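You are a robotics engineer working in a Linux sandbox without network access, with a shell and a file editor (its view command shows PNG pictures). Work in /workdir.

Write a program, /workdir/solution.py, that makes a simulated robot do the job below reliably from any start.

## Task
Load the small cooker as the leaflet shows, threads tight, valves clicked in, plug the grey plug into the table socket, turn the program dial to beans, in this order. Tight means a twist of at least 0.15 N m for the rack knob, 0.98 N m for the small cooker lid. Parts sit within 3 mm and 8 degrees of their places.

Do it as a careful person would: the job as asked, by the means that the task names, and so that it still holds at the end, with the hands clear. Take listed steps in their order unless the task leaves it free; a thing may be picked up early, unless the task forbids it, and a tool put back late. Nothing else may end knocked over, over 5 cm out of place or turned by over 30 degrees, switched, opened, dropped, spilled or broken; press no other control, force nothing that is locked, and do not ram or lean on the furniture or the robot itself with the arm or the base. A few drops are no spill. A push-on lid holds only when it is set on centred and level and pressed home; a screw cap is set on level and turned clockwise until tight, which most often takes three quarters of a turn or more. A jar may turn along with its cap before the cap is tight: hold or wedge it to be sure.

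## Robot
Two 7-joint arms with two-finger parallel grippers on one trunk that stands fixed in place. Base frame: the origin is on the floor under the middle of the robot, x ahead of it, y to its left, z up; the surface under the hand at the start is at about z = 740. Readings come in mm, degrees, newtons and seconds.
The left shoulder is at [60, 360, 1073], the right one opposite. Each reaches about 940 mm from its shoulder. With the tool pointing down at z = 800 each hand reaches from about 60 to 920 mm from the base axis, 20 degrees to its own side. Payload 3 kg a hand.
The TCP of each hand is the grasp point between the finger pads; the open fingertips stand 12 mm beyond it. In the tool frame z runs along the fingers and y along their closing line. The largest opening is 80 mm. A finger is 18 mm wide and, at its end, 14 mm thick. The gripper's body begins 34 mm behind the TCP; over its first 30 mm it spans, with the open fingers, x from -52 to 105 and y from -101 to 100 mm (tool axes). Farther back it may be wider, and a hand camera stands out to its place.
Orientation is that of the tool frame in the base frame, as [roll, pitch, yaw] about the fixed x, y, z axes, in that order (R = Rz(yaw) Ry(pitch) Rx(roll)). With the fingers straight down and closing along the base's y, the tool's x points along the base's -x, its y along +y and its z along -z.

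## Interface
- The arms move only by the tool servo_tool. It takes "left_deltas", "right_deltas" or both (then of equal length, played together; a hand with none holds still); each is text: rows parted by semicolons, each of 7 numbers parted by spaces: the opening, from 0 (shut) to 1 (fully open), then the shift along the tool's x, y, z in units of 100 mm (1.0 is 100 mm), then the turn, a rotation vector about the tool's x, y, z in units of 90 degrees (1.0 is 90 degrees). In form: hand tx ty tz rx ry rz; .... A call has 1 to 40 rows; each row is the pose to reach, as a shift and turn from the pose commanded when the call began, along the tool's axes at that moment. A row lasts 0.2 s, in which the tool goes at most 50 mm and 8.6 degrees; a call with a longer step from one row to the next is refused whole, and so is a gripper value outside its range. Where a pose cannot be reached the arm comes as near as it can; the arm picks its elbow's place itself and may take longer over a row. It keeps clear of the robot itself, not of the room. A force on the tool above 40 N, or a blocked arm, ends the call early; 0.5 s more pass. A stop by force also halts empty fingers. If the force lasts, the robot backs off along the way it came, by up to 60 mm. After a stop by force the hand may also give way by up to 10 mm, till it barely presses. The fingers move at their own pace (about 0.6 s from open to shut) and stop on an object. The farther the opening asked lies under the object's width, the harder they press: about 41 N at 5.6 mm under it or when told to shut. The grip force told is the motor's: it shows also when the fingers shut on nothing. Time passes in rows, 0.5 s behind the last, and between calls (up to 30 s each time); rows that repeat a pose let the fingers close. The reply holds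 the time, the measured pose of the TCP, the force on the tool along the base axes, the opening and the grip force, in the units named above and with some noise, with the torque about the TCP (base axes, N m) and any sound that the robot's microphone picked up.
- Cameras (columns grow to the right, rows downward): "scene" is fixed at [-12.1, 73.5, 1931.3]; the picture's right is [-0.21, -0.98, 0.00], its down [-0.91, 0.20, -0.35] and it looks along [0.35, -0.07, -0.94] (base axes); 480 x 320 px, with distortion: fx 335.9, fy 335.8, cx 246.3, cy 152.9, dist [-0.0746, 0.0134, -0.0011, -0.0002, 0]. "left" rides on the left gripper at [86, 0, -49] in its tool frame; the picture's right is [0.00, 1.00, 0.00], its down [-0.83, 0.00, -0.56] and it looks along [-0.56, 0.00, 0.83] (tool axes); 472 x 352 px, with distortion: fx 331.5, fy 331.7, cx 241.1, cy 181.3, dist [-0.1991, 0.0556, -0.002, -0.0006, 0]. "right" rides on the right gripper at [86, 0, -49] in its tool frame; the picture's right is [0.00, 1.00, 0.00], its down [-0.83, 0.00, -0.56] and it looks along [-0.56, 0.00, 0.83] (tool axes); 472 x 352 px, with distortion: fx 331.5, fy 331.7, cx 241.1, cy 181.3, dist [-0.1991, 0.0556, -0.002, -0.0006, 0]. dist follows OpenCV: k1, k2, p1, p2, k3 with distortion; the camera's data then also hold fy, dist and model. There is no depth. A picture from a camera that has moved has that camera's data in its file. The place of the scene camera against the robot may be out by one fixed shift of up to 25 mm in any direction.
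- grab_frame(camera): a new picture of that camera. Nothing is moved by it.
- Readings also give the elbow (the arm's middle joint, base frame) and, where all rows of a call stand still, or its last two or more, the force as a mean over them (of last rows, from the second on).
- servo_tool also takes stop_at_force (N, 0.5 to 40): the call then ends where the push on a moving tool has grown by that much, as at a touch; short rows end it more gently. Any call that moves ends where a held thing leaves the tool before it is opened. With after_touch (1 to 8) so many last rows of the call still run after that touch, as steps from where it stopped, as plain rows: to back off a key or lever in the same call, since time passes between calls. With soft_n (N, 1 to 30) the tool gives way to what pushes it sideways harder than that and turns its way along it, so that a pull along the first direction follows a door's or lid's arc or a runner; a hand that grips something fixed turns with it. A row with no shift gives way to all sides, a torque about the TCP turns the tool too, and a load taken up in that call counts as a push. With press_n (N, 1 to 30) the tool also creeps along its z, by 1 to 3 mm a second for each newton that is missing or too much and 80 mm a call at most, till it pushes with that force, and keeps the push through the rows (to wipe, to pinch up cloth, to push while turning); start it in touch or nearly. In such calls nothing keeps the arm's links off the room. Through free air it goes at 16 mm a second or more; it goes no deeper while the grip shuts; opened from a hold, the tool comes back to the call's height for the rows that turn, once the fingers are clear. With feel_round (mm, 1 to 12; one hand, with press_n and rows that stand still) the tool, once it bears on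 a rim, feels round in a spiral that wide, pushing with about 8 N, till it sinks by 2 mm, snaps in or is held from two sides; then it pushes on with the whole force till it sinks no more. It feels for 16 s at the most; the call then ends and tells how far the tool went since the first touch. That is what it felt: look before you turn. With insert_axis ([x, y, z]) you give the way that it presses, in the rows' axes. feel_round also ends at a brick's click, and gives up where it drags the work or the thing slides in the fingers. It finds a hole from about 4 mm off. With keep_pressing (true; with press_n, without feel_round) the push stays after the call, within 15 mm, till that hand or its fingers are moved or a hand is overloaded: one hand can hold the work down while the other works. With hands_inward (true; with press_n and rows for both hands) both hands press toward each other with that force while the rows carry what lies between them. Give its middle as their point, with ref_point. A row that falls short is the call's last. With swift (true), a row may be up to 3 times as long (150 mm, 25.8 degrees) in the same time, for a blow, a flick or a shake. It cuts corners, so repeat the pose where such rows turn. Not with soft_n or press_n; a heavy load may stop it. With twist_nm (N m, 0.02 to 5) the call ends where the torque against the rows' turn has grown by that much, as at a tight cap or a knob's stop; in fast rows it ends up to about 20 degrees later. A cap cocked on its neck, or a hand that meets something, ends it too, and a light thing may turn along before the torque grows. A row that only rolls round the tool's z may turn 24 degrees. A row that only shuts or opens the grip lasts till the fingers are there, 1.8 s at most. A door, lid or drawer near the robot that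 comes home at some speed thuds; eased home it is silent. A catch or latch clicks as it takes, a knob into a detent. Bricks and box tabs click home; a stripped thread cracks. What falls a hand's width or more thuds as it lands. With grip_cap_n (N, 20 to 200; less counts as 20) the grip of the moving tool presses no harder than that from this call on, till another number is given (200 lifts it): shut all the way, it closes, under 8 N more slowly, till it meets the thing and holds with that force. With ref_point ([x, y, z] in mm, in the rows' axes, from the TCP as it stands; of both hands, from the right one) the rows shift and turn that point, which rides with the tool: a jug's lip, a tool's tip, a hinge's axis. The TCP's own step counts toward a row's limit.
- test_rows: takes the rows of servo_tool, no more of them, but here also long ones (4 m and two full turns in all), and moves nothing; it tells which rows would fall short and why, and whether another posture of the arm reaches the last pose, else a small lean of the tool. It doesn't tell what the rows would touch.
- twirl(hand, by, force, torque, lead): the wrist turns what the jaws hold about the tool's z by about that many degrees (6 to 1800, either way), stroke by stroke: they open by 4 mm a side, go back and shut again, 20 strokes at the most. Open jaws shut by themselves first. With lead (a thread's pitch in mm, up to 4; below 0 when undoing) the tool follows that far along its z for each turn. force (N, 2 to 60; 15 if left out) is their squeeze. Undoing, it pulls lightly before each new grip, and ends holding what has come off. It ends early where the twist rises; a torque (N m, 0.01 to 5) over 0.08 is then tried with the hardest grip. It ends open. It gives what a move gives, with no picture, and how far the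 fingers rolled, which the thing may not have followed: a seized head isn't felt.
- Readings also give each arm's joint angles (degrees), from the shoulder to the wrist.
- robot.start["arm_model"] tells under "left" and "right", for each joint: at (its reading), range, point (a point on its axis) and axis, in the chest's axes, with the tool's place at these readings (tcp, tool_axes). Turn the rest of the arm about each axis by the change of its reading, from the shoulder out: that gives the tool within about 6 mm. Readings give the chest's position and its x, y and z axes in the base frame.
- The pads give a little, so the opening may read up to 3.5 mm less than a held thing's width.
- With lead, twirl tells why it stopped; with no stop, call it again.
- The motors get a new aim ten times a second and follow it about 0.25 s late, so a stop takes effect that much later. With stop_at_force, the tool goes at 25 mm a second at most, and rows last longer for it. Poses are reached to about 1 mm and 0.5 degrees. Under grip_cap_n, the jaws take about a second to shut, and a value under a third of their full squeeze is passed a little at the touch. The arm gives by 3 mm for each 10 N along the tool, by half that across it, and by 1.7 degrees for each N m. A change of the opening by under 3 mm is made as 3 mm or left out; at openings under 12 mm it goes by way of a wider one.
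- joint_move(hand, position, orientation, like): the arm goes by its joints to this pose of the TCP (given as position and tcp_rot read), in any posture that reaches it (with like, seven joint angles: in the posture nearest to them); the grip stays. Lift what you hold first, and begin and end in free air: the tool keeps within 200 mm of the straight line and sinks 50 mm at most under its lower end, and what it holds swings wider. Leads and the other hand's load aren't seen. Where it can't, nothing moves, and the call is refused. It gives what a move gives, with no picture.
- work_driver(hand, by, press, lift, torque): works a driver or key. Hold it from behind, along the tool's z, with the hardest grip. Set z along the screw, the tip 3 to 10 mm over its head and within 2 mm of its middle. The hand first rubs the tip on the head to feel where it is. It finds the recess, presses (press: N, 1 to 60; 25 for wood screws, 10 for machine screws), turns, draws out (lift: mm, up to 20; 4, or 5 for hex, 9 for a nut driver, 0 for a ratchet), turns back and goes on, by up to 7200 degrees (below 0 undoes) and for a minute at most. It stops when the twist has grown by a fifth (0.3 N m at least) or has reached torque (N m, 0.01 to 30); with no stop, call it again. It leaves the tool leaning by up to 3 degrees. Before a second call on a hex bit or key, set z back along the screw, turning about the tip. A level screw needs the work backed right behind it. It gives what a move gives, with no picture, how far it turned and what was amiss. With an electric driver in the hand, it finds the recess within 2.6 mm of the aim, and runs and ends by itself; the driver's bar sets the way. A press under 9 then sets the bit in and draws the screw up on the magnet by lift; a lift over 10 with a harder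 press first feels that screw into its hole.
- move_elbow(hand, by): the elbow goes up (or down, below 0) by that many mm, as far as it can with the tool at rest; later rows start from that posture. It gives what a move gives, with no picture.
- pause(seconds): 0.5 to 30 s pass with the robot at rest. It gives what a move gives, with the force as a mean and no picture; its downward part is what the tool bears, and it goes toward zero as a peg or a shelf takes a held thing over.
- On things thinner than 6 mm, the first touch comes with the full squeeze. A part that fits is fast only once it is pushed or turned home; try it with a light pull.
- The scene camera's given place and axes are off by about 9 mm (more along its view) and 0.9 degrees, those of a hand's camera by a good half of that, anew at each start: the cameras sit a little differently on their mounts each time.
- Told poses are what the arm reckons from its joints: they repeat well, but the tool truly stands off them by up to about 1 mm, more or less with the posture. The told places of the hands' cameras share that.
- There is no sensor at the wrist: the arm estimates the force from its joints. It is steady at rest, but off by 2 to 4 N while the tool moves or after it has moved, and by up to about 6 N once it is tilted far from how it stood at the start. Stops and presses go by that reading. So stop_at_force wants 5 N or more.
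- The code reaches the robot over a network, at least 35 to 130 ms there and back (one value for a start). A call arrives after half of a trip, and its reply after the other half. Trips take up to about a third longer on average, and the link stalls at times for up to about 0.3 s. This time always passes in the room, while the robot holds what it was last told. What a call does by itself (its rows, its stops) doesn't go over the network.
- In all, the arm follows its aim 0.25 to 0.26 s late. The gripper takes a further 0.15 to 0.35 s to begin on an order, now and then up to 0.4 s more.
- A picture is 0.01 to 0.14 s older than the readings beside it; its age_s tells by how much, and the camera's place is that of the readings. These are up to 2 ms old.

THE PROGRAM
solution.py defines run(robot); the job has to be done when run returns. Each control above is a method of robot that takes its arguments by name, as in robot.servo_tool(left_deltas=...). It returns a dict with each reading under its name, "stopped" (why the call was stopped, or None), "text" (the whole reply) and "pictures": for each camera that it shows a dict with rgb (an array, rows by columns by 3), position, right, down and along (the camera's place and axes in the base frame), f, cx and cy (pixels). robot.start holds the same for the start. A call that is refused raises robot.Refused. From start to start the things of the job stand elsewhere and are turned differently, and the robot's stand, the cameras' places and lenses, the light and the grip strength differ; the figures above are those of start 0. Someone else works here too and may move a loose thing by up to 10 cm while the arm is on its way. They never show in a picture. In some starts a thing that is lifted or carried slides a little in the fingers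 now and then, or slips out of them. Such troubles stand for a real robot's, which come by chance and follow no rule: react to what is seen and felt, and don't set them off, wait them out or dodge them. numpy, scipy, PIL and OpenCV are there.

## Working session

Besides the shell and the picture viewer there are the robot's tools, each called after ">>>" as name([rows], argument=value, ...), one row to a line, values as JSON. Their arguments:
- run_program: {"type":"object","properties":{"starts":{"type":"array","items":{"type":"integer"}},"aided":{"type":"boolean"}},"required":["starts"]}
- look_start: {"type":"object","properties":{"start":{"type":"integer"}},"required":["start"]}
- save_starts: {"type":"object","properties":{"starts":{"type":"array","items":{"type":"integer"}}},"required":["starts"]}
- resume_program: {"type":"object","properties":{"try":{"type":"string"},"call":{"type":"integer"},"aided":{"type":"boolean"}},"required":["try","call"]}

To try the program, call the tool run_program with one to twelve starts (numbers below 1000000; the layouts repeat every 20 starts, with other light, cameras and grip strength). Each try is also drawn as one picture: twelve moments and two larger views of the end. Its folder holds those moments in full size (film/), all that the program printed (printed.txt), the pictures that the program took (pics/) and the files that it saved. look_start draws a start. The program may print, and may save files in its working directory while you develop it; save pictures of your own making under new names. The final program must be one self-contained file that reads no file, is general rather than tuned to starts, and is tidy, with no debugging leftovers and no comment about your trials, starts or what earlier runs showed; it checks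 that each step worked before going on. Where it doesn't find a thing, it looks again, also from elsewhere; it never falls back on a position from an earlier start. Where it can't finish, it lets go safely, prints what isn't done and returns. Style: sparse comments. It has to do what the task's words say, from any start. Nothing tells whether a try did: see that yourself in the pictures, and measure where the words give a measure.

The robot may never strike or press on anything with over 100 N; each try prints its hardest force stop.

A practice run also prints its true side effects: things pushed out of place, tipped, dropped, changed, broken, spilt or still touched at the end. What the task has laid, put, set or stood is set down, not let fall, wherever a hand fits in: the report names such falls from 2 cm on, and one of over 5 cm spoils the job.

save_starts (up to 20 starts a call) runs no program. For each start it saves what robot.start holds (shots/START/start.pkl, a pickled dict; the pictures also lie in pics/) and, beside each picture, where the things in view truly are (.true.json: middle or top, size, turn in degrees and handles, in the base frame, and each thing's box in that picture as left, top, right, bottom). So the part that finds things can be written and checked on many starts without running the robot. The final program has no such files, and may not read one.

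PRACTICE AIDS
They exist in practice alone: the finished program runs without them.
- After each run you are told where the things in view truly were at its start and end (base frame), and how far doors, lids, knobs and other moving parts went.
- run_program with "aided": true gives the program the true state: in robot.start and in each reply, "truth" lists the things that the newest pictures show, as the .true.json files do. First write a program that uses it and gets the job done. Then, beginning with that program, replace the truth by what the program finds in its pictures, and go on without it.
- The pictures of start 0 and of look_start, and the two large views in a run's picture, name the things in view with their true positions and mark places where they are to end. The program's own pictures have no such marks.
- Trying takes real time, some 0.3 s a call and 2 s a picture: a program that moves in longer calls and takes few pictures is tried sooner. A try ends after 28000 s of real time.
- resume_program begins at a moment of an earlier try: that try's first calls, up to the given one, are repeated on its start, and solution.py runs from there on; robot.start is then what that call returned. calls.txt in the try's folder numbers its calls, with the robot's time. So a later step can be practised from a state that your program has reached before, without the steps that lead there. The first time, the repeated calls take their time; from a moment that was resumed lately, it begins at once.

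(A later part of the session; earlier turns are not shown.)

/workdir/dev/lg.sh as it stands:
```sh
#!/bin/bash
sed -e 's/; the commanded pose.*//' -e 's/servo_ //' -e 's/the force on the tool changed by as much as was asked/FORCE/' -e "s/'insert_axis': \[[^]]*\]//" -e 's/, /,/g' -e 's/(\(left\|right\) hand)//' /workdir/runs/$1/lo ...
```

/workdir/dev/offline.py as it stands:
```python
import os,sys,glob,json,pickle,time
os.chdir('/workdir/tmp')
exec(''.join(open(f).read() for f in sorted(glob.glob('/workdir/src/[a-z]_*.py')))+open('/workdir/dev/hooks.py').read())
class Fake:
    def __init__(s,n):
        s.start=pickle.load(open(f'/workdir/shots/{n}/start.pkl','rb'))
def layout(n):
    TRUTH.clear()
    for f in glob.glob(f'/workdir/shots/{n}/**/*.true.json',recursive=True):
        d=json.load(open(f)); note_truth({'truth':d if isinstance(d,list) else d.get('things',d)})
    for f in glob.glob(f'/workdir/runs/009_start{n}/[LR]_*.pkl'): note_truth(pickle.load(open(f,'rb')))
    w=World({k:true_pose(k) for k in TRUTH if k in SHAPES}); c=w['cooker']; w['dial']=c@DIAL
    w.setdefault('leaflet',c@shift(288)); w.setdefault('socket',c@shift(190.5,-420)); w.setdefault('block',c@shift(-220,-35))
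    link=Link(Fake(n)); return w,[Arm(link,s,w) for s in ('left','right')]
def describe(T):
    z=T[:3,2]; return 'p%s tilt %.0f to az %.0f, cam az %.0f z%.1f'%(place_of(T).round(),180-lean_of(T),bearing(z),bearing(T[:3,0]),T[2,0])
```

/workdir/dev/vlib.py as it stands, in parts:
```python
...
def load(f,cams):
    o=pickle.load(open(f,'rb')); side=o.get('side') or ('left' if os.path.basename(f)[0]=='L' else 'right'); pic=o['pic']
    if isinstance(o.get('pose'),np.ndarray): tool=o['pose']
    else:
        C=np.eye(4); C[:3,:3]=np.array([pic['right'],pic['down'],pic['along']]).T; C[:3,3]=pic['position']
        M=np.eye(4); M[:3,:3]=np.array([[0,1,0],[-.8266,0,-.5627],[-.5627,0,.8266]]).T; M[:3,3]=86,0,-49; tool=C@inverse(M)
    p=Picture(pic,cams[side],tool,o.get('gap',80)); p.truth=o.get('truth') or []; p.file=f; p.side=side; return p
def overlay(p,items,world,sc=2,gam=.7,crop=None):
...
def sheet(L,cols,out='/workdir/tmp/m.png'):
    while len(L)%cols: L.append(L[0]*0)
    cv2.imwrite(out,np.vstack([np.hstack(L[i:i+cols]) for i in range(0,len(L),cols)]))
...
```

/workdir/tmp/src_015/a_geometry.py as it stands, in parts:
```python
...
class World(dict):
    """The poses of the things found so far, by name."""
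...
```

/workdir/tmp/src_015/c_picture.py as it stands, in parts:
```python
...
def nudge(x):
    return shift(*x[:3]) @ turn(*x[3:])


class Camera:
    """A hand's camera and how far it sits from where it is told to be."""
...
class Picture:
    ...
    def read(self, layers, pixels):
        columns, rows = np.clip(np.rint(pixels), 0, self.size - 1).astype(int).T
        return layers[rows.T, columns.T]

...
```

```bash
cd /workdir && for s in 46 47 52 53 55 56 57 58; do echo == $s $(dev/lg.sh 016_start$s | grep DIAL | tr -s ' ' | tr '\n' ';'); done; dev/lg.sh 016_start57 200 | awk '/STEP dial/,/END/' | tail -22 | sed -e 's/ q\[.*\]//' -e 's/stops so far.*N//'; dev/lg.sh 016_start59 200 | awk '/STEP plug/,/END/' | grep -v "^#" | head -24
```

```text
== 46 DIAL -120.0 rate 0.73 0.0; DIAL -44.7 rate 0.71 75.3; DIAL 43.3 rate 0.63 165.2; DIAL 89.9 rate 0.79 210.0;
== 47 DIAL -120.1 rate 0.74 0.0; DIAL -45.0 rate 0.68 75.2; DIAL 45.1 rate 0.68 164.8; DIAL 90.5 rate 0.78 210.0;
== 52 DIAL -119.4 rate 0.76 0.0; DIAL -44.5 rate 0.67 75.1; DIAL 47.5 rate 0.76 166.9; DIAL 90.6 rate 0.85 210.0;
== 53 DIAL -119.8 rate 0.68 0.0; DIAL -45.1 rate 0.69 75.0; DIAL 45.2 rate 0.68 164.8; DIAL 91.0 rate 0.77 210.0;
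== 55 DIAL -120.3 rate 0.77 0.0; DIAL -45.5 rate 0.58 74.9; DIAL 44.6 rate 0.68 165.9; DIAL 90.4 rate 0.78 210.0;
== 56 DIAL -120.9 rate 0.70 0.0; DIAL -45.3 rate 0.70 74.9; DIAL 45.0 rate 0.68 164.8; DIAL 91.1 rate 0.80 210.0;
== 57 DIAL -126.1 rate 0.26 0.0; DIAL -52.7 rate 0.39 78.6; DIAL 79.7 rate 0.39 174.3; DIAL 95.2 rate 0.34 188.5;
== 58 DIAL -119.9 rate 0.74 0.0; DIAL -44.7 rate 0.65 75.2; DIAL 45.6 rate 0.67 165.3; DIAL 90.4 rate 0.80 210.0;
#532 t1021 l  p[377.8,27.2,827.8] r[101.1,-35.6,71.3] F[-1.6,3.2,-2.9] M[-0.28,-0.31,-0.43] gap 35.5 
#533 t1023 l {'stop_at_force': 8} p[403.9,27.3,826.4] r[101.1,-35.7,71.4] F[-2.1,1.3,-4.0] M[-0.31,-0.34,-0.32] gap 35.8 
#534 t1024 l {'grip_cap_n': 20} p[403.7,27.7,826.6] r[101.1,-35.7,71.1] F[-0.9,3.4,-3.1] M[-0.34,-0.35,-0.24] gap 35.5 
#535 t1029 l  p[403.9,25.1,826.8] r[-104.9,-42.6,-69.4] F[-3.2,1.1,-0.8] M[-0.29,-0.03,-0.96] gap 35.5 
#536 t1030 l  p[404.0,25.9,826.7] r[-104.3,-42.9,-69.8] F[-2.5,4.5,-1.8] M[-0.29,-0.26,-0.73] gap 55.5 
#537 t1032 l  p[377.1,26.8,827.6] r[-104.3,-42.9,-69.8] F[-1.5,2.8,-1.1] M[-0.18,-0.23,-0.52] gap 55.5 
#538 t1034 l  p[354.3,27.0,826.9] r[178.7,-74.7,1.1] F[-0.4,0.8,-0.3] M[-0.12,-0.24,-0.25] gap 55.5 
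   look 539_dial l
   DIAL 79.7 rate 0.39 174.3
#540 t1035 l  p[377.4,26.9,827.4] r[146.2,-72.0,32.5] F[-1.6,-0.6,-2.9] M[-0.09,-0.43,-0.23] gap 55.5 
#541 t1037 l {'stop_at_force': 8} p[403.4,27.2,827.2] r[144.0,-72.0,34.0] F[-0.7,-0.2,-2.3] M[-0.21,-0.41,-0.34] gap 55.5 
#542 t1040 l {'grip_cap_n': 20} p[403.7,26.4,827.3] r[143.6,-72.0,34.4] F[-1.2,0.2,1.3] M[-0.17,-0.31,-0.33] gap 37.5 
#543 t1041 l  p[403.7,25.9,827.3] r[-165.0,-74.5,-14.9] F[0.4,-0.7,0.4] M[-0.03,-0.44,-0.49] gap 37.5 
#544 t1043 l  p[403.7,25.9,827.3] r[-164.9,-74.5,-15.0] F[0.5,1.3,-3.2] M[-0.01,-0.38,-0.55] gap 57.5 
#545 t1044 l  p[378.2,28.4,826.6] r[-165.1,-74.5,-14.4] F[0.1,3.6,-0.8] M[-0.17,-0.12,-0.76] gap 57.5 
#546 t1045 l  p[353.6,26.8,826.5] r[-178.9,-74.8,-1.4] F[-2.5,2.8,-1.7] M[-0.18,-0.4,-0.64] gap 57.5 
   look 547_dial l
   DIAL 95.2 rate 0.34 188.5
#549 t1048 l  p[353.3,28.1,1100.5] r[179.6,-74.8,-0.2] F[-1.8,2.1,-2.2] M[-0.21,-0.43,-0.41] gap 57.5 
#550 t1049 l  p[353.5,26.5,1099.6] r[-178.5,-75.0,-1.5] F[-1.5,2.5,-1.9] M[-0.29,-0.32,-0.47] gap 57.5 
#552 t1050 r  p[400.7,-600.6,1150.7] r[-180.0,0.2,144.9] F[1.4,-0.6,-1.6] M[0.17,0.13,-0.08] gap 55.5 
END real 2251 cpu 80
STEP plug real 1518 cpu 70
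   REFIT socket False rate 0.00 share 0.00 moved [0. 0. 0.] at [ 779.1 -393.4  740. ] err [-1.4  0.6  0. ] yaw -0.6/0 tilt 0.0/90
   LOCATE socket 0.00 
FAILURE the socket was not found
FAILURE the right hand found no way there
FAILURE the right hand found no way there
FAILURE the right hand found no way there
FAILURE the right hand found no way there
END real 1621 cpu 77
```

```bash
cd /workdir && dev/lg.sh 016_start59 250 | awk '/STEP spoon/,/END/' | tail -16 | sed -e 's/ F\[.*gap/ gap/' ; dev/lg.sh 016_start57 200 | awk '/SURVEY/,/STEP pot/' | head -4;  dev/lg.sh 016_start57 200 | grep -E "REFIT (cooker|lid)" ; ls runs/016_start57/*dial*; cat dev/vlib.py | head -70
```

```text
#415 test r (row 2: the arm is stretched; short by 20.0 mm and 0.0 degrees; another posture of the arm reaches the last pose)
FAILURE the right hand found no way there
#417 t705 l  p[401.1,600.3,1149.8] r[-180.0,-0.4,-145.0] gap 38.9 q[-19,-26,-14,133,-6,73,6] 
#418 test r (row 2: the arm is stretched; short by 31.0 mm and 0.0 degrees; no clear posture reaches the last pose from here; it does with the tool turned by [7.0
#419 test r (row 2: the arm is stretched; short by 31.0 mm and 0.0 degrees; no clear posture reaches the last pose from here; it does with the tool turned by [7.0
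#420 test r (row 2: the arm is stretched; short by 31.0 mm and 0.0 degrees; no clear posture reaches the last pose from here; it does with the tool turned by [7.0
#421 test r (row 2: the arm is stretched; short by 31.0 mm and 0.0 degrees; another posture of the arm reaches the last pose)
#422 test r (row 2: the arm is stretched; short by 31.0 mm and 0.0 degrees; another posture of the arm reaches the last pose)
#423 test r (row 2: the arm is stretched; short by 31.0 mm and 0.0 degrees; another posture of the arm reaches the last pose)
#424 test r (row 2: the arm is stretched; short by 31.0 mm and 0.0 degrees; another posture of the arm reaches the last pose)
#425 test r (row 2: the arm is stretched; short by 31.0 mm and 0.0 degrees; another posture of the arm reaches the last pose)
#426 test r (row 3: the arm is stretched; short by 25.0 mm and 0.0 degrees; no clear posture reaches the last pose from here; it does with the tool turned by [7.0
#427 test r (row 2: the arm is stretched; short by 31.0 mm and 0.0 degrees; no clear posture reaches the last pose from here; it does with the tool turned by [7.0
#428 test r (row 2: the arm is stretched; short by 31.0 mm and 0.0 degrees; no clear posture reaches the last pose from here; it does with the tool turned by [7.0
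#429 test r (row 2: the arm is stretched; short by 24.0 mm and 0.0 degrees; no clear posture reaches the last pose from here; it does with the tool turned by [7.0
END real 1621 cpu 77
SURVEY real 218 cpu 47 [array([3.1,5.6,2.3,0.4,0.3,0.3]),array([ 7.8,-2. ,-7.6, 0.1,-0.4, 0.1])] missing []
    cooker at [541.7  25.1 740. ] err [ 1.7 -0.9  0. ] yaw 0.1/0 tilt 0.0/0
    leaflet at [834.6  24.3 740. ] yaw -0
    pot at [627.4 301.5 740. ] err [ 2.4 -0.5  0. ] yaw -0.8/-102 tilt 0.0/0
   REFIT cooker True rate 0.57 share 0.85 moved [0.  0.9 0. ] at [541.8  26.  740. ] err [ 1.8 -0.   0. ] yaw -0.1/0 tilt 0.0/0
   REFIT cooker True rate 0.55 share 0.86 moved [ 0.3 -0.   0. ] at [542.1  25.9 740. ] err [ 2.1 -0.1  0. ] yaw -0.1/0 tilt 0.0/0
   REFIT lid True rate 0.71 share 0.86 moved [ 1.7 -0.   0. ] at [ 397.4 -289.8  740. ] err [ 2.4 -0.8  0. ] yaw -55.1/-54 tilt 0.0/0
   REFIT lid True rate 0.76 share 0.74 moved [ 0.6 -1.4  1.1] at [542.7  24.5 927.1] err [ 2.7 -1.5  1.1] yaw -90.9/-90 tilt 0.0/0
   REFIT cooker True rate 0.60 share 0.54 moved [0.3 0.1 0. ] at [542.4  26.1 740. ] err [2.4 0.1 0. ] yaw -0.1/0 tilt 0.0/0
   REFIT lid True rate 0.66 share 0.97 moved [-1.   1.1  0. ] at [541.7  25.7 927.1] err [ 1.7 -0.3  1.1] yaw -90.9/-90 tilt 0.0/0
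   REFIT cooker True rate 0.58 share 0.53 moved [-0.2 -0.   0. ] at [542.2  26.  740. ] err [2.2 0.  0. ] yaw -0.3/0 tilt 0.0/0
runs/016_start57/523_dial.pkl
runs/016_start57/531_dial.pkl
runs/016_start57/539_dial.pkl
runs/016_start57/547_dial.pkl
exec(open('/workdir/dev/offline.py').read())
np.set_printoptions(precision=2, suppress=True, linewidth=200)
def truth_world(truth, prior=None):
    TRUTH.clear(); note_truth({'truth':truth}); w=World()
    for k in TRUTH:
        if k in MODELS and k!='leaflet':
            w[k]=true_pose(k)
    return w
def load(f,cams):
    o=pickle.load(open(f,'rb')); side=o.get('side') or ('left' if os.path.basename(f)[0]=='L' else 'right'); pic=o['pic']
    if isinstance(o.get('pose'),np.ndarray): tool=o['pose']
    else:
        C=np.eye(4); C[:3,:3]=np.array([pic['right'],pic['down'],pic['along']]).T; C[:3,3]=pic['position']
        M=np.eye(4); M[:3,:3]=np.array([[0,1,0],[-.8266,0,-.5627],[-.5627,0,.8266]]).T; M[:3,3]=86,0,-49; tool=C@inverse(M)
    p=Picture(pic,cams[side],tool,o.get('gap',80)); p.truth=o.get('truth') or []; p.file=f; p.side=side; return p
def overlay(p,items,world,sc=2,gam=.7,crop=None):
    im=cv2.resize((255*(p.rgb[...,::-1]/255.)**gam).astype(np.uint8),None,fx=sc,fy=sc,interpolation=cv2.INTER_CUBIC); us=[]
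    for name,T in items:
        e,s,_=p.features(name,T,world); m=MODELS[name]
        for u in p.project(carry(T,m.points[e]))[0]:
            cv2.circle(im,tuple(np.round((u+.5)*sc-.5).astype(int).tolist()),1,(255,0,255),-1); us.append((u+.5)*sc)
    if crop:
        us=np.array(us) if us else np.zeros((1,2)); im=cv2.getRectSubPix(im,crop,tuple(np.round((us.min(0)+us.max(0))/2).tolist()))
    im=np.ascontiguousarray(im[::-1,::-1]); cv2.putText(im,'/'.join(getattr(p,'file','').split('/')[-2:])[:-4],(3,12),0,.4,(0,255,255),1); return im
def sheet(L,cols,out='/workdir/tmp/m.png'):
    while len(L)%cols: L.append(L[0]*0)
    cv2.imwrite(out,np.vstack([np.hstack(L[i:i+cols]) for i in range(0,len(L),cols)]))
FLAT=(3,3,0,0,0,3)

def dataset(d):
    cams={'left':Camera(),'right':Camera()}; S=[]; shared={}; last=World()
    files=sorted(glob.glob(d+'/[LR]_*.pkl')+glob.glob(d+'/*_look.pkl')+glob.glob(d+'/*_over.pkl')*('009' not in d))
    for f in files:
        p=load(f,cams); w=truth_world(p.truth)
        for k in list(w):
            t=TRUTH[k]
            if (k in('float valve','spoon') and 5<t['tilt']<85) or (k not in ('float valve','spoon','plug','dial','socket') and t.get('tilt',0)>2): del w[k]
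            elif k=='float valve' and t['tilt']>60 and t['foot_top_z']!=[740,754]: del w[k]
        last.update(w); last['leaflet']=last['cooker']@shift(288) if 'cooker' in last else np.eye(4); p.world=World(last); p.items=[]
        for k,T in w.items():
            if k=='dial' and 'cooker' not in w: continue
            key=(k,)+tuple(T.round(1).ravel())
            up=T[2,3]>760 and k!='dial'
            u=shared.setdefault(key,Unknown(k,T,(1,1,.5*up,0,0,2) if k!='dial' else (1,1,1,1,0,0)))
            if p.features(k,T,p.world)[2]>.3: p.items.append(u); S.append((p,u))
    return cams,S
_features=Picture.features
Picture.features=lambda s,name,T,world:_features(s,name,T,getattr(s,'world',world))

def survey_set(d):
    cams={'left':Camera(),'right':Camera()}
    P=[load(f,cams) for f in sorted(glob.glob(d+'/*_[LR][oic][01].pkl'))]; w=World()
    for p in P: w.update(truth_world(p.truth))
    w['leaflet']=w['cooker']@shift(288); w['dial']=w['cooker']@DIAL@turn(x=-120)
    return cams,P,w
SURVEYS=[d for d in sorted(glob.glob('/workdir/runs/01[23]_start*')) if len(glob.glob(d+'/*_L*.pkl'))>5]
def calibrated(d):
    cams,P,w=survey_set(d)
    for dd,errs,ww in pickle.load(open('/workdir/tmp/survey_fits.pkl','rb')):
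        if dd==d:
            for k in cams: cams[k].error=errs[k].copy(); cams[k].offset=nudge(errs[k])
            return cams,P,World(ww)
def err(name,T,R):
    if T is None: return np.array([999,0])
    m=MODELS[name].middle; sym={'rack':120,'block':90,'drip cup':180}.get(name,360); a=bearing((T@inverse(R))[:3,0])
    if name in('pot','bean pan','rice pan','knob','steam valve'): a=0; m=m*vec(0,0,1)
    if name in('rack','block','drip cup'): m=m*vec(0,0,1)
    return np.array([norm(carry(T,m)-carry(R,m)),(a+sym/2)%sym-sym/2])
```

```bash
cd /workdir && dev/lg.sh 016_start59 250 | awk '/STEP plug/,/END/' | head -14 | sed -e 's/ F\[.*gap/ gap/' | cut -c1-200; dev/lg.sh 016_start59 250 | awk '/STEP spoon/,/STEP plug/' | tail -7 | sed -e 's/ F\[.*gap/ gap/' | cut -c1-200
cat > dev/ov.py <<'EOF'
# overlay of the believed world on saved pictures: ov.py names scale cropW cropH cols files...
exec(open('/workdir/dev/vlib.py').read())
names=sys.argv[1].split(','); sc=int(sys.argv[2]); L=[]
for f in sys.argv[6:]:
    f='/workdir/runs/'+f; o=pickle.load(open(f,'rb')); cam=Camera(); cam.error=o['error']; cam.offset=nudge(o['error'])
    p=load(f,{o['side']:cam}); w=World(o['world'])
    L.append(overlay(p,[(n,w[n]) for n in names if n in w],w,sc,crop=(int(sys.argv[3]),int(sys.argv[4])) if int(sys.argv[3]) else None))
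sheet(L,int(sys.argv[5]))
EOF
export OMP_NUM_THREADS=1; python dev/ov.py dial 3 420 420 3 016_start57/523_dial.pkl 016_start57/539_dial.pkl 016_start57/547_dial.pkl
```

```text
STEP plug real 1518 cpu 70
#302 test r (row 2: the arm is stretched; short by 20.0 mm and 0.0 degrees; no clear posture reaches the last pose from here; it does with the tool turned by [7.0
#303 test r (row 2: the arm is stretched; short by 20.0 mm and 0.0 degrees; no clear posture reaches the last pose from here; it does with the tool turned by [7.0
#304 test r (row 2: the arm is stretched; short by 20.0 mm and 0.0 degrees; no clear posture reaches the last pose from here; it does with the tool turned by [7.0
#305 test r (row 2: the arm is stretched; short by 20.0 mm and 0.0 degrees; no clear posture reaches the last pose from here; it does with the tool turned by [7.0
#306 test r (row 2: the arm is stretched; short by 20.0 mm and 0.0 degrees; another posture of the arm reaches the last pose)
#307 test r (row 2: the arm is stretched; short by 20.0 mm and 0.0 degrees; another posture of the arm reaches the last pose)
#308 test r (row 2: the arm is stretched; short by 20.0 mm and 0.0 degrees; another posture of the arm reaches the last pose)
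#309 test r (row 2: the arm is stretched; short by 21.0 mm and 0.0 degrees; another posture of the arm reaches the last pose)
#310 test r (row 2: the arm is stretched; short by 20.0 mm and 0.0 degrees; another posture of the arm reaches the last pose)
#311 test r (row 2: the arm is stretched; short by 22.0 mm and 0.0 degrees; another posture of the arm reaches the last pose)
#312 test r (row 2: the arm is stretched; short by 32.0 mm and 0.0 degrees; another posture of the arm reaches the last pose)
#313 test r (row 2: the arm is stretched; short by 20.0 mm and 0.0 degrees; no clear posture reaches the last pose from here; it does with the tool turned by [7.0
#314 test r (row 2: the arm is stretched; short by 20.0 mm and 0.0 degrees; no clear posture reaches the last pose from here; it does with the tool turned by [7.0
#297 t682 r {'stop_at_force': 6} p[521.6,149.7,964.3] r[-178.6,-62.4,-62.6] gap 17.1 q[89,67,-52,60,-10,94,-68] 
#298 t686 r {'stop_at_force': 8} p[522.4,149.9,931.0] r[-179.1,-62.2,-62.1] gap 17.1 q[88,69,-50,59,-9,93,-66] stopped in row 13 : FORCE
#299 t687 r  p[521.4,149.6,931.0] r[-179.9,-62.2,-61.8] gap 31.3 q[87,70,-50,58,-9,94,-66] 
#300 t688 r  p[497.3,191.9,956.4] r[-179.8,-62.1,-61.7] gap 31.3 q[78,80,-50,26,-7,112,-69] 
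   look 301_spoon r
   REFIT spoon True rate 0.67 share 0.84 moved [ 1.5 -0.5  0.3] at [525.8 143.1 824.9] err [-1.2  0.1 -0.1] yaw 119.0/29 tilt 0.0/0
STEP plug real 1518 cpu 70
```

View /workdir/tmp/m.png

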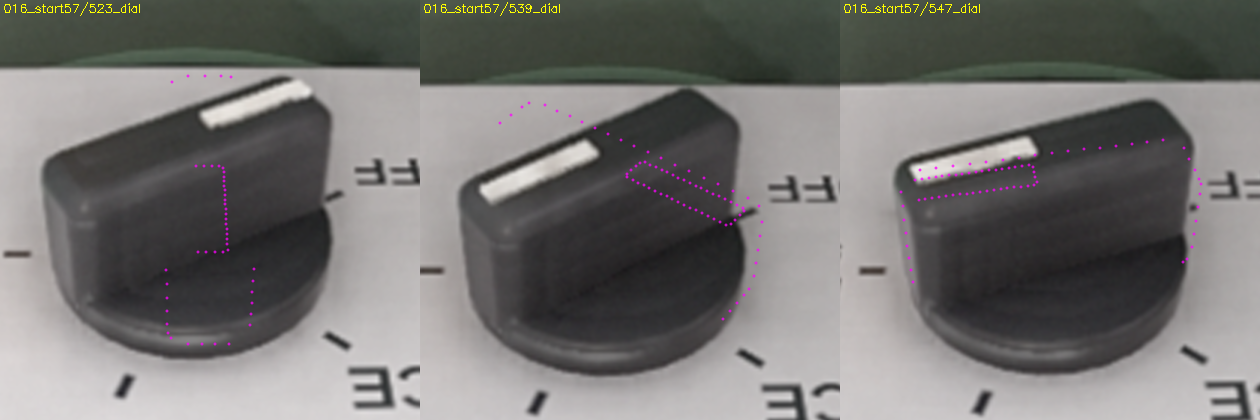

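```bash
cd /workdir && for d in runs/01[56]_start*; do echo $(basename $d) $(grep -A1 "^SURVEY" $d/log.txt | tr '\n' ' ' | sed -e 's/SURVEY real [0-9]* cpu [0-9]*//' -e 's/array//g' -e 's/cooker at \[[^]]*\]//' -e 's/tilt.*//' | tr -d ' '); done; dev/lg.sh 016_start47 250 | awk '/STEP drip/,/STEP spoon/' | grep -v look | sed -e 's/ F\[.*gap/ gap/' | cut -c1-170 | head -30
```

```text
015_start40 [([-1.8,1.9,1.9,-0.2,0.1,0.6]),([3.2,4.9,-3.,0.2,0.3,-0.])]missing[]err[0.20.70.]yaw0.0/0
015_start41 [([3.4,-8.1,4.3,-0.6,0.1,0.2]),([2.8,4.9,-3.6,-0.2,0.1,0.5])]missing[]err[1.10.40.]yaw0.2/0
015_start43 [([-4.9,0.2,-3.4,-0.3,-0.2,0.2]),([0.2,3.3,-7.5,0.4,0.3,-0.5])]missing[]err[0.51.70.]yaw-0.0/0
015_start44 [([2.8,-4.1,4.7,0.1,-0.4,0.8]),([0.5,-0.6,3.5,0.2,-0.2,0.1])]missing[]err[-0.10.20.]yaw0.2/0
015_start46 [([2.7,0.5,5.6,0.1,0.3,-0.7]),([6.1,-0.8,-6.4,-0.1,-0.,0.1])]missing[]err[-1.31.10.]yaw0.1/0
015_start47 [([5.9,-0.8,4.7,0.4,0.1,-0.6]),([0.4,5.5,-5.3,0.1,-0.1,0.1])]missing[]err[1.0.50.]yaw-0.1/0
015_start48 [([-1.7,-4.,3.6,0.3,0.2,0.3]),([1.6,-1.8,-2.3,-0.4,0.5,-0.1])]missing[]err[0.60.50.]yaw0.2/0
015_start49 [([3.3,2.6,6.8,-1.,-0.4,0.1]),([-4.,-3.8,-5.3,0.1,0.2,-0.7])]missing[]err[1.51.0.]yaw0.1/0
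015_start50 [([-4.2,-1.6,1.3,-0.3,-0.,-0.1]),([2.3,3.,3.5,-0.5,-0.1,0.5])]missing[]err[-0.8-0.40.]yaw-0.1/0
015_start51 [([-3.1,0.1,-1.8,-0.1,-0.1,-0.]),([2.9,-2.8,0.7,-0.1,0.3,-0.1])]missing[]err[-0.30.90.]yaw0.0/0
016_start46 [([2.4,0.7,5.7,0.1,0.3,-0.7]),([6.,-0.5,-6.3,-0.,-0.,0.1])]missing[]err[-1.31.0.]yaw0.1/0
016_start47 [([5.9,-0.5,4.7,0.4,0.1,-0.6]),([0.3,5.6,-5.3,0.1,-0.1,0.1])]missing[]err[1.20.50.]yaw-0.1/0
016_start52 [([-3.9,0.5,-11.1,0.2,-0.,-0.1]),([1.7,2.,-2.7,0.3,0.5,-0.2])]missing[]err[0.1.50.]yaw-0.1/0
016_start53 [([-1.7,-1.8,4.3,0.2,-0.2,-0.2]),([-0.4,-1.1,-3.7,-0.5,0.3,-0.2])]missing[]err[0.30.20.]yaw0.2/0
016_start54 [([4.,2.8,-5.9,0.4,0.3,0.6]),([2.,2.,2.8,0.4,0.2,0.2])]missing[]err[0.8-1.40.]yaw-0.0/0
016_start55 [([4.,3.3,7.6,-0.4,0.2,-0.1]),([-0.4,1.1,1.7,-0.5,0.7,0.5])]missing[]err[0.50.30.]yaw0.2/0
016_start56 [([4.4,12.1,-1.1,-0.8,0.1,0.1]),([1.,-2.2,-1.1,-0.1,-0.6,-0.2])]missing[]err[0.40.40.]yaw0.0/0
016_start57 [([3.1,5.6,2.3,0.4,0.3,0.3]),([7.8,-2.,-7.6,0.1,-0.4,0.1])]missing[]err[1.7-0.90.]yaw0.1/0
016_start58 [([2.8,4.,1.6,0.1,0.1,0.3]),([-3.1,-0.6,-1.2,0.6,-0.3,0.1])]missing[]err[0.51.80.]yaw0.3/0
016_start59 [([4.3,4.4,1.1,-0.2,0.7,-0.6]),([-1.2,-0.4,-8.8,-0.,0.3,-0.1])]missing[]err[-1.90.20.]yaw0.1/0
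STEP drip cup real 1486 cpu 68
PLAN drip cup left 26.8 [429.2 -14.6 777. ] [520. 270. 777.] 45
#294 t678 l  p[519.6,8.5,1189.9] r[179.8,0.2,-1.2] gap 41.6 q[38,3,-1,97,0,80,-144] 
#295 test l (row 17: joint 5,6 at its end (1 is at the shoulder); short by 24.0 mm and 7.0 degrees; another posture of the arm reaches the last pose)
#296 test l (row 18: joint 5,6 at its end (1 is at the shoulder); short by 24.0 mm and 7.0 degrees; another posture of the arm reaches the last pose)
#297 test l (row 18: joint 5,6 at its end (1 is at the shoulder); short by 24.0 mm and 7.0 degrees; another posture of the arm reaches the last pose)
#298 test l (row 18: joint 5,6 at its end (1 is at the shoulder); short by 24.0 mm and 7.0 degrees; another posture of the arm reaches the last pose)
TAKE FAILED
PLAN drip cup left 51.8 [429.2 -14.6 777. ] [520. 270. 777.] 45
#299 test l (row 17: joint 5,6 at its end (1 is at the shoulder); short by 24.0 mm and 7.0 degrees; another posture of the arm reaches the last pose)
#300 test l (row 18: joint 5,6 at its end (1 is at the shoulder); short by 24.0 mm and 7.0 degrees; another posture of the arm reaches the last pose)
#301 test l (row 18: joint 5,6 at its end (1 is at the shoulder); short by 24.0 mm and 7.0 degrees; another posture of the arm reaches the last pose)
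#302 test l (row 18: joint 5,6 at its end (1 is at the shoulder); short by 24.0 mm and 7.0 degrees; another posture of the arm reaches the last pose)
TAKE FAILED
PLAN drip cup left 76.8 [429.2 -14.6 777. ] [520. 270. 777.] 45
#303 test l (row 17: joint 5,6 at its end (1 is at the shoulder); short by 24.0 mm and 7.0 degrees; another posture of the arm reaches the last pose)
#304 test l (row 18: joint 5,6 at its end (1 is at the shoulder); short by 24.0 mm and 7.0 degrees; another posture of the arm reaches the last pose)
#305 test l (row 18: joint 5,6 at its end (1 is at the shoulder); short by 24.0 mm and 7.0 degrees; another posture of the arm reaches the last pose)
#306 test l (row 18: joint 5,6 at its end (1 is at the shoulder); short by 24.0 mm and 7.0 degrees; another posture of the arm reaches the last pose)
TAKE FAILED
PLAN drip cup left 101.8 [429.2 -14.6 777. ] [520. 270. 777.] 45
#307 test l (row 17: joint 5,6 at its end (1 is at the shoulder); short by 24.0 mm and 7.0 degrees; another posture of the arm reaches the last pose)
#308 test l (row 18: joint 5,6 at its end (1 is at the shoulder); short by 24.0 mm and 7.0 degrees; another posture of the arm reaches the last pose)
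#309 test l (row 18: joint 5,6 at its end (1 is at the shoulder); short by 24.0 mm and 7.0 degrees; another posture of the arm reaches the last pose)
#310 test l (row 18: joint 5,6 at its end (1 is at the shoulder); short by 24.0 mm and 7.0 degrees; another posture of the arm reaches the last pose)
TAKE FAILED
PLAN drip cup left 126.8 [429.2 -14.6 777. ] [520. 270. 777.] 45
#311 test l (row 17: joint 5,6 at its end (1 is at the shoulder); short by 24.0 mm and 7.0 degrees; another posture of the arm reaches the last pose)
#312 test l (row 18: joint 5,6 at its end (1 is at the shoulder); short by 24.0 mm and 7.0 degrees; another posture of the arm reaches the last pose)
#313 test l (row 18: joint 5,6 at its end (1 is at the shoulder); short by 24.0 mm and 7.0 degrees; another posture of the arm reaches the last pose)
```

```bash
cd /workdir && dev/lg.sh 016_start52 250 | awk '/STEP spoon/,/STEP plug/' | grep -v look | sed -e 's/ F\[.*gap/ gap/' -e 's/stops so far.*N//' | cut -c1-200 | grep -v "REFIT cooker" | awk '!/ test /{print; n=0} / test /{if(n++<1)print}' | head -48; dev/lg.sh 016_start58 250 | awk '/STEP pot/,/FAILURE/' | sed -e 's/ q\[.*\]//' | tail -12 | cut -c1-220
```

```text
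STEP spoon real 1892 cpu 73
PLAN spoon right 34.7 [ 459.4 -478.9  756. ] [571.6 153.5 929.6] 28
#355 t758 r  p[519.2,-122.7,1188.5] r[-179.8,30.3,-61.7] gap 35.7 q[45,-7,-27,111,27,82,-105] 
#356 t759 r  p[520.2,-121.6,1190.5] r[179.7,30.2,-62.0] gap 35.7 q[45,-6,-27,110,27,82,-105] 
#357 t763 joint_ r  p[403.1,-472.1,1190.2] r[179.7,28.0,173.9] gap 35.7 q[-66,-64,31,151,48,71,-50] 
#358 t767 joint_ r  p[500.7,-356.2,1190.2] r[180.0,27.6,173.6] gap 35.7 q[38,-43,-30,143,-36,52,33] 
#359 t769 joint_ r  p[499.6,-356.1,1190.5] r[-180.0,0.0,173.6] gap 35.7 q[45,-28,-36,123,-17,80,22] 
#361 t775 r  p[404.4,-473.3,861.4] r[179.9,27.9,174.0] gap 35.7 q[-90,-11,84,160,124,12,-118] 
   REFIT spoon True rate 0.81 share 1.00 moved [1.1 0.1 0. ] at [ 564.9 -490.2  746.7] err [ 1.4  1.9 -0.3] yaw 173.9/174 tilt 90.0/90
#363 t776 r  p[445.0,-477.5,784.5] r[-179.8,28.0,173.9] gap 35.7 q[-123,-37,121,151,133,31,-113] 
#364 t779 r {'stop_at_force': 9} p[460.6,-479.2,755.8] r[-179.8,28.0,173.9] gap 35.7 q[-127,-44,126,147,136,34,-112] 
#365 t780 r {'grip_cap_n': 200} p[460.5,-479.1,755.9] r[-179.8,28.0,173.9] gap 17.4 q[-127,-44,126,147,136,34,-112] 
#366 t782 r  p[460.7,-479.4,815.5] r[-179.8,28.0,173.9] gap 17.4 q[-120,-31,117,150,126,26,-109] 
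#368 t786 r  p[459.6,-481.0,1190.5] r[-179.8,28.0,173.9] gap 17.4 q[-72,-56,39,144,52,66,-49] 
#369 t787 r  p[461.0,-479.6,1190.3] r[-179.8,28.0,173.9] gap 17.4 q[-72,-56,39,144,52,66,-49] 
#370 test r (row 18: the arm is stretched; short by 12.0 mm and 2.0 degrees; another posture of the arm reaches the last pose)
FAILURE there is no way to carry the spoon
#374 t789 r  p[461.0,-479.6,1190.3] r[-179.8,28.0,173.9] gap 17.4 q[-72,-56,39,144,52,66,-49] 
#376 t792 r  p[461.2,-477.8,815.3] r[-179.8,28.0,173.9] gap 17.4 q[-113,-39,112,152,124,32,-102] 
#377 t797 r {'stop_at_force': 7} p[461.1,-478.2,755.8] r[-179.8,28.0,173.9] gap 17.4 q[-121,-49,123,148,135,39,-106] 
#378 t798 r  p[460.7,-478.1,754.7] r[-179.9,27.9,173.7] gap 31.2 q[-121,-49,123,148,135,39,-106]  (the readings a
#379 t800 r  p[405.2,-471.9,861.0] r[-179.9,27.9,173.8] gap 31.2 q[-90,-26,88,162,118,24,-104] 
   REFIT spoon True rate 0.83 share 1.00 moved [0.8 1.9 0. ] at [ 565.7 -488.6  746.7] err [ 1.2  1.9 -0.3] yaw 173.6/174 tilt 90.0/90
#382 t805 r  p[674.3,-100.2,1132.6] r[-180.0,-4.0,-87.0] gap 80.1 q[-110,-37,114,79,30,85,-87] 
#385 t810 r  p[401.0,-600.5,1149.3] r[179.9,-0.1,145.1] gap 80.1 q[-96,-41,47,131,30,81,-26] 
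#387 t814 l  p[553.5,126.3,1129.9] r[179.9,-4.2,143.2] gap 79.8 q[32,0,-6,109,-1,75,-11] 
PLAN spoon right 3.5 [ 474.3 -478.3  754.2] [ 513.  -300.   754.2] 0
#390 t819 l  p[398.1,600.7,1148.1] r[-179.8,-0.1,-144.9] gap 79.8 q[2,-31,-31,133,-16,75,14] 
#391 t820 l  p[400.4,599.2,1149.1] r[-179.8,-0.1,-144.9] gap 79.8 q[2,-30,-31,133,-15,75,14] 
#393 t823 r  p[401.0,-600.5,1189.8] r[179.9,-0.1,145.1] gap 36.0 q[-96,-41,45,126,28,86,-26] 
#394 t827 joint_ r  p[474.7,-477.6,1190.2] r[-179.9,0.0,173.8] gap 36.0 q[18,-27,-27,125,-12,80,1] 
#396 t829 r  p[473.4,-479.0,874.0] r[-179.6,0.1,173.3] gap 36.0 q[19,3,-34,151,2,27,-11] 
#397 t830 r  p[475.1,-477.6,873.7] r[180.0,-0.3,173.8] gap 36.0 q[19,3,-34,150,3,28,-12] 
   REFIT spoon True rate 0.91 share 0.94 moved [-0.8  0.5  0. ] at [ 564.9 -488.1  746.7] err [ 0.4  2.4 -0.3] yaw 173.6/174 tilt 90.0/90
#399 t832 r  p[472.8,-477.5,786.0] r[-179.7,0.0,173.4] gap 36.0 q[12,20,-22,148,28,15,-30] 
#400 t834 r {'stop_at_force': 9} p[474.1,-477.7,755.1] r[-179.9,0.2,173.8] gap 36.0 q[6,25,-15,146,34,11,-35] 
#401 t836 r {'grip_cap_n': 200} p[474.2,-477.8,755.2] r[-179.9,0.2,173.8] gap 17.1 q[6,25,-15,146,34,11,-35] 
#402 t838 r  p[473.7,-478.0,814.7] r[-179.9,0.2,173.8] gap 17.1 q[16,15,-28,150,21,18,-25] 
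#404 t841 r  p[513.6,-299.8,789.8] r[179.9,-0.1,179.9] gap 17.1 q[29,21,-18,143,22,18,-8] 
#405 t844 r {'stop_at_force': 7} p[513.3,-300.6,755.3] r[180.0,-0.1,179.9] gap 17.1 q[25,27,-13,142,26,14,-11]  | stopped in row 11 : FORCE
#406 t846 r  p[513.4,-300.6,755.3] r[179.9,-0.1,179.9] gap 31.2 q[25,27,-13,142,26,14,-11] 
#407 t847 r  p[513.1,-300.6,875.2] r[-180.0,0.1,180.0] gap 31.2 q[35,6,-27,146,6,29,3] 
   REFIT spoon True rate 0.91 share 0.94 moved [0.9 0.9 0. ] at [ 605.2 -299.1  745.4] err [ 0.2  2.3 -1.3] yaw 179.8/180 tilt 89.8/90
PLAN spoon left 13.8 [ 500.2 -298.6  755. ] [571.3 153.2 929.6] 35
#410 t851 r  p[399.6,-599.0,1150.6] r[180.0,0.0,145.0] gap 31.2 q[11,-34,-38,132,-21,76,18] 
#411 test l (row 22: joint 7 at its end (1 is at the shoulder); short by 9.0 mm and 104.0 degrees; another posture of the arm reaches the last pose)
#415 t854 l  p[400.8,599.7,1189.8] r[-179.8,-0.1,-144.9] gap 35.7 q[2,-31,-29,127,-14,80,13] 
#416 t858 joint_ l  p[431.6,-298.4,1190.2] r[-180.0,-34.6,-0.1] gap 35.7 q[64,30,6,66,-36,73,-104] 
#52 t91 l {'grip_cap_n': 200} p[733.7,266.2,866.7] r[-180.0,0.0,107.0] F[-2.8,1.2,1.0] M[0.22,0.06,-0.08] gap 2.8 
#53 t94 l  p[725.3,266.0,928.8] r[179.5,0.3,107.5] F[0.7,-0.8,-4.8] M[0.13,-0.39,0.04] gap 2.8 
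#55 t97 l  p[629.6,2.2,1090.1] r[-179.4,-0.1,105.1] F[0.5,1.1,-4.3] M[-0.08,-0.47,0.13] gap 2.8 
#56 t98 l  p[629.4,3.3,1065.1] r[-179.8,0.0,105.6] F[1.4,0.1,-4.3] M[0.04,-0.34,-0.01] gap 2.8 
#57 t100 l {'stop_at_force': 10} p[629.3,2.0,1047.7] r[-179.8,0.0,105.6] F[-0.1,0.0,-3.4] M[-0.14,-0.38,0.01] gap 2.8 stopped in row 6 : FORCE
#58 t105 l {'press_n': 10,'feel_round': 6} p[629.4,-2.1,1032.2] r[-173.9,-2.3,108.7] F[0.9,-0.2,-4.1] M[-0.07,-0.22,0.17] gap 2.8 | stopped in row 5 : it sank and be
#59 t106 l {'stop_at_force': 10} p[629.6,-2.4,1031.9] r[-173.9,-2.3,108.7] F[1.2,-1.4,-2.4] M[0.24,-0.2,0.19] gap 2.8 stopped in row 3 : FORCE
#60 t110 l {'press_n': 10,'feel_round': 6} p[633.9,-5.9,1023.4] r[-170.8,-5.0,109.8] F[1.6,-0.7,-2.3] M[-0.01,-0.26,0.04] gap 2.8 | stopped in row 5 : it sank and bear
#61 t111 l {'stop_at_force': 10} p[634.2,-6.2,1022.9] r[-170.8,-5.1,110.1] F[2.0,-1.0,-2.5] M[0.15,-0.23,0.1] gap 2.8 stopped in row 3 : FORCE
#62 t117 l {'press_n': 10,'feel_round': 6} p[640.4,-10.2,1004.7] r[-164.1,-10.9,110.8] F[0.4,0.3,-3.2] M[-0.02,-0.45,0.36] gap 2.8 | stopped in row 5 : it sank and be
#63 t120 l  p[639.9,-9.6,1065.6] r[-164.2,-10.9,110.7] F[0.2,0.7,-4.4] M[0.03,-0.47,0.13] gap 2.8 
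FAILURE the pot does not go in
```

```bash
cd /workdir && export OMP_NUM_THREADS=1; for d in runs/01[56]_start*; do grep "^PLAN" $d/log.txt | awk -v d=$(basename $d) '{for(i=1;i<=NF;i++) if($i=="left"||$i=="right"){ if($(i+1)>19) printf "%s:%s%s%s ", substr(d,10),$2,substr($i,1,1),$(i+1)}}'; done; echo; dev/lg.sh 016_start47 250 | awk '/STEP drip/,/STEP spoon/' | grep -v -E "look| test " | sed -e 's/ F\[.*gap/ gap/' | cut -c1-170 | awk '/could not be picked/{f=1} f' | head -32; python - <<'EOF'
import pickle
s=pickle.load(open('/workdir/shots/0/start.pkl','rb')); print(s['arm_model']['left']['range'])
EOF
```

```text
41:dripr29.0 43:steaml26.3 44:floatl21.7 48:floatl23.0 48:dripr23.7 48:dripr22.3 48:dripr21.4 48:spoonl20.3 50:dripr35.5 51:knobl20.6 46:dripr25.1 47:dripl26.8 47:dripl51.8 47:dripl76.8 47:dripl101.8 47:dripl126.8 47:dripl151.8 47:dripl176.8 47:dripl201.8 47:dripl226.6 47:dripr19.2 52:dripr39.0 52:spoonr34.7 53:floatl19.6 53:floatl24.9 55:floatl23.1 56:floatl20.2 58:dripr19.2 
FAILURE the drip cup could not be picked up
#330 t702 joint_ l  p[400.1,600.6,1190.1] r[-179.8,-0.3,-144.8] gap 41.6 q[-29,-26,-5,127,-2,79,2] 
#332 t704 l  p[400.3,599.9,1150.0] r[179.8,0.3,-144.9] gap 41.6 q[-29,-26,-5,133,-2,72,2] 
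#334 t708 r  p[625.8,-149.6,1131.5] r[179.9,-4.1,-87.2] gap 79.9 q[41,9,-21,98,-1,74,-72] 
#337 t713 r  p[399.4,-600.3,1149.1] r[-180.0,0.0,144.9] gap 79.9 q[7,-32,-35,133,-18,76,16] 
#339 t716 l  p[503.7,75.9,1129.7] r[-179.8,-4.1,142.7] gap 79.7 q[3,-4,29,113,2,75,-6] 
#340 t717 l  p[505.6,77.1,1129.7] r[179.9,-3.8,142.8] gap 79.7 q[3,-4,29,113,1,74,-6] 
   REFIT cooker True rate 0.59 share 0.53 moved [0.3 0.1 0. ] at [591.3 -23.1 740. ] err [1.3 0.9 0. ] yaw -0.3/0 tilt 0.0/0
PLAN drip cup left 226.6 [429.2 -14.6 777. ] [520. 270. 777.] 45
#343 t721 l  p[505.5,77.5,1190.1] r[179.9,-3.8,143.2] gap 41.6 q[3,-4,28,105,2,83,-6] 
#347 t729 l  p[379.1,-14.3,826.2] r[-179.5,-45.0,0.2] gap 41.6 q[-63,-53,132,120,149,-16,115] 
   REFIT drip cup True rate 0.73 share 1.00 moved [-0.5  0.4  0. ] at [428.7 -14.2 740. ] err [0.7 0.8 0. ] yaw 1.1/1 tilt 0.0/0
#349 t730 l  p[406.2,-15.0,799.2] r[179.8,-45.1,1.1] gap 41.6 q[-67,-58,134,116,149,-14,116] 
#350 t733 l {'stop_at_force': 9} p[428.7,-14.5,777.2] r[179.8,-45.1,1.6] gap 41.6 q[-72,-62,135,113,149,-12,116] 
#351 t735 l {'grip_cap_n': 25} p[428.6,-14.5,777.2] r[179.8,-45.1,1.6] gap 23.7 q[-72,-62,135,113,149,-12,116] 
#352 t737 l  p[386.3,-14.9,819.7] r[179.8,-45.1,1.6] gap 23.7 q[-64,-54,133,119,149,-16,116] 
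#354 t742 l  p[520.9,270.2,812.1] r[179.8,-45.1,-90.0] gap 23.7 q[-125,-39,123,134,88,77,25] 
#355 t745 l {'stop_at_force': 7} p[519.8,269.8,777.1] r[179.8,-45.0,-90.0] gap 23.7 q[-128,-44,127,133,92,77,22] stopped in row 11 : FORCE
#356 t746 l  p[519.8,269.8,777.1] r[179.8,-45.0,-90.0] gap 37.7 q[-128,-44,127,133,92,77,22] 
#357 t748 l  p[519.6,319.3,827.0] r[179.8,-45.0,-90.0] gap 37.7 q[-128,-39,119,134,83,80,24] 
   REFIT drip cup True rate 0.63 share 1.00 moved [-0.1  1.4  0. ] at [519.9 271.4 739.8] err [-0.1  0.4 -0.2] yaw 90.1/-90 tilt 0.1/0
PLAN drip cup right 18.6 [519.9 271.3 779.8] [ 653.4 -141.7  894. ] 30
#360 t752 l  p[399.1,598.5,1150.3] r[-180.0,0.3,-144.9] gap 37.7 q[-89,-38,43,132,26,79,-23] 
#361 t753 l  p[400.0,599.8,1150.3] r[179.8,-0.2,-144.8] gap 37.7 q[-90,-38,44,132,25,79,-23] 
#366 t755 r  p[399.6,-600.3,1189.6] r[179.9,0.1,145.0] gap 58.0 q[7,-32,-33,127,-17,81,16] 
#367 t759 joint_ r  p[484.6,271.3,1189.9] r[-179.8,-30.0,-0.1] gap 58.0 q[56,31,8,64,-32,73,-111] 
#372 t762 joint_ r  p[500.3,15.0,1190.5] r[179.8,-30.0,0.4] gap 58.0 q[41,-9,4,118,-26,51,-122] 
#377 t764 joint_ r  p[499.9,15.4,1190.6] r[-179.9,0.0,0.4] gap 58.0 q[39,3,1,98,0,80,-140] 
TAKE FAILED
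PLAN drip cup right 19.2 [519.9 271.3 779.8] [ 653.4 -141.7  894. ] 30
FAILURE joint_move was refused: it found no way there; nothing moved
#389 r joint_move was refused: it found no way there; nothing moved
[[-164.0, 164.0], [-99.0, 99.0], [-164.0, 164.0], [6.0, 174.0], [-164.0, 164.0], [-33.0, 179.0], [-209.0, 119.0]]
```

```bash
cd /workdir; for r in 016_start52 016_start54 016_start57 015_start46 015_start49; do echo == $r; dev/lg.sh $r 330 | grep -B2 -A3 "slipped in the hand" | grep -v -E "look| test " | sed -e 's/ F\[.*gap/ gap/' -e 's/ q\[[^]]*\]//' -e 's/stops so far[^|]*//' | cut -c1-200; dev/lg.sh $r 330 | grep -A14 "^SEARCH" | grep -E "LOCATE" | head -3; done
```

```text
== 016_start52
#423 t868 l  p[499.9,-299.3,814.7] r[180.0,-34.9,-0.2] gap 17.4 
#425 t871 l  p[500.8,-300.1,1096.5] r[179.9,-34.9,-0.2] gap 0.0 heard: thud | | stopped in row 7 : the held thing left the tool
FAILURE the spoon slipped in the hand
#426 t872 l  p[500.8,-300.2,1096.3] r[179.9,-34.9,-0.2] gap 0.0 
#427 t874 l  p[500.8,-300.2,1096.4] r[179.9,-34.9,-0.2] gap 60.3 
#428 t875 l  p[500.7,-300.0,1156.0] r[179.9,-34.8,-0.2] gap 60.3 
   LOCATE spoon 0.90 at [ 606.7 -307.   746.7] err [-0.7  1.7 -0.3] yaw 161.0/161 tilt 90.0/90
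== 016_start54
#79 t146 r {'grip_cap_n': 200} p[279.2,112.9,845.3] r[179.9,0.0,-53.2] gap 10.7 
#80 t148 r  p[279.2,112.5,902.3] r[180.0,0.0,-53.2] gap 0.0 | stopped in row 6 : the held thing left the tool
FAILURE the rack slipped in the hand
#81 t149 r  p[279.2,112.4,902.3] r[179.9,0.0,-53.2] gap 0.0 
#82 t151 r  p[279.2,112.4,902.3] r[179.9,0.0,-53.2] gap 60.3 
#83 t152 r  p[278.5,112.3,962.4] r[180.0,0.0,-53.2] gap 60.3 
--
#157 t292 l  p[519.9,388.4,845.4] r[179.9,-0.1,105.0] gap 25.7 
#159 t294 l  p[520.2,389.0,929.9] r[-179.8,0.1,105.0] gap 0.0 | stopped in row 3 : the held thing left the tool
FAILURE the rice pan slipped in the hand
#160 t295 l  p[520.1,388.9,929.7] r[-179.8,0.1,105.0] gap 0.0 
#161 t297 l  p[520.1,388.9,929.7] r[-179.8,0.1,105.0] gap 60.3 
#162 t298 l  p[519.7,388.9,990.4] r[-179.8,0.1,105.0] gap 60.3 
   LOCATE rack 0.77 at [279.  112.1 740. ] err [ 1.  -1.9  0. ] yaw 89.7/90 tilt 0.0/0
   LOCATE rice pan 0.81 at [518.5 387.7 740. ] err [ 0.5 -1.3  0. ] yaw 3.4/-165 tilt 0.0/0
== 016_start57
#71 t129 r {'grip_cap_n': 200} p[336.2,275.7,844.5] r[179.9,-0.1,-66.0] gap 11.0 
#72 t131 r  p[336.1,276.0,898.7] r[179.9,-0.1,-66.0] gap 0.0 | stopped in row 6 : the held thing left the tool
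FAILURE the rack slipped in the hand
#73 t132 r  p[336.3,276.0,898.4] r[179.9,-0.1,-66.0] gap 0.0 
#74 t134 r  p[336.3,275.9,898.4] r[179.9,-0.1,-66.0] gap 60.5 
#75 t135 r  p[336.0,276.0,958.6] r[179.9,-0.1,-66.0] gap 60.5 
--
#125 t219 l  p[585.1,541.6,845.3] r[179.7,-0.1,151.2] gap 25.8 
#127 t222 l  p[564.5,290.5,1027.0] r[179.9,-0.2,150.5] gap 0.0 heard: thud | | stopped in row 11 : the held thing left the tool
FAILURE the bean pan slipped in the hand
#128 t223 l  p[564.6,290.5,1026.7] r[180.0,-0.2,150.5] gap 0.0 
#129 t225 l  p[564.6,290.4,1026.7] r[180.0,-0.2,150.5] gap 59.5 
#130 t226 l  p[564.6,290.3,1087.1] r[180.0,-0.2,150.5] gap 59.5 
   LOCATE rack 0.76 at [339.2 276.  740. ] err [ 2.2 -1.   0. ] yaw 34.0/-85 tilt 0.0/0
   LOCATE bean pan 0.86 at [572.3 340.1 740. ] err [3.3 0.1 0. ] yaw 9.9/163 tilt 0.0/0
== 015_start46
#70 t127 l {'grip_cap_n': 200} p[376.0,214.3,844.7] r[-179.7,0.2,16.2] gap 10.8 
#71 t129 l  p[375.3,214.3,898.7] r[-179.8,0.1,16.2] gap 0.0 stopped in row 6 : the held thing left the tool
FAILURE the rack slipped in the hand
#72 t130 l  p[375.4,214.3,898.5] r[-179.7,0.2,16.2] gap 0.0 
#73 t132 l  p[375.4,214.3,898.5] r[-179.7,0.2,16.2] gap 59.6 
#74 t133 l  p[375.5,214.1,958.6] r[-179.8,0.2,16.2] gap 59.6 
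   LOCATE rack 0.79 at [377.1 214.9 740. ] err [-0.9  0.9  0. ] yaw -2.7/-3 tilt 0.0/0
== 015_start49
#140 t260 l  p[328.9,418.3,846.0] r[-179.8,-28.0,-177.6] gap 25.5 
#142 t262 l  p[437.0,402.3,946.3] r[179.9,-28.0,-179.0] gap 0.0 heard: thud | stopped in row 6 : the held thing left the tool
FAILURE the rice pan slipped in the hand
#143 t263 l  p[436.9,402.1,946.2] r[179.9,-28.0,-178.9] gap 0.0 
#144 t265 l  p[436.9,402.1,946.1] r[179.9,-28.0,-178.9] gap 59.7 
#145 t266 l  p[436.3,402.2,1006.7] r[179.9,-27.9,-178.9] gap 59.7 
   LOCATE rice pan 0.87 at [377.1 408.5 740. ] err [1.1 0.5 0. ] yaw 2.7/44 tilt 0.0/0
   LOCATE lid 0.00 
```

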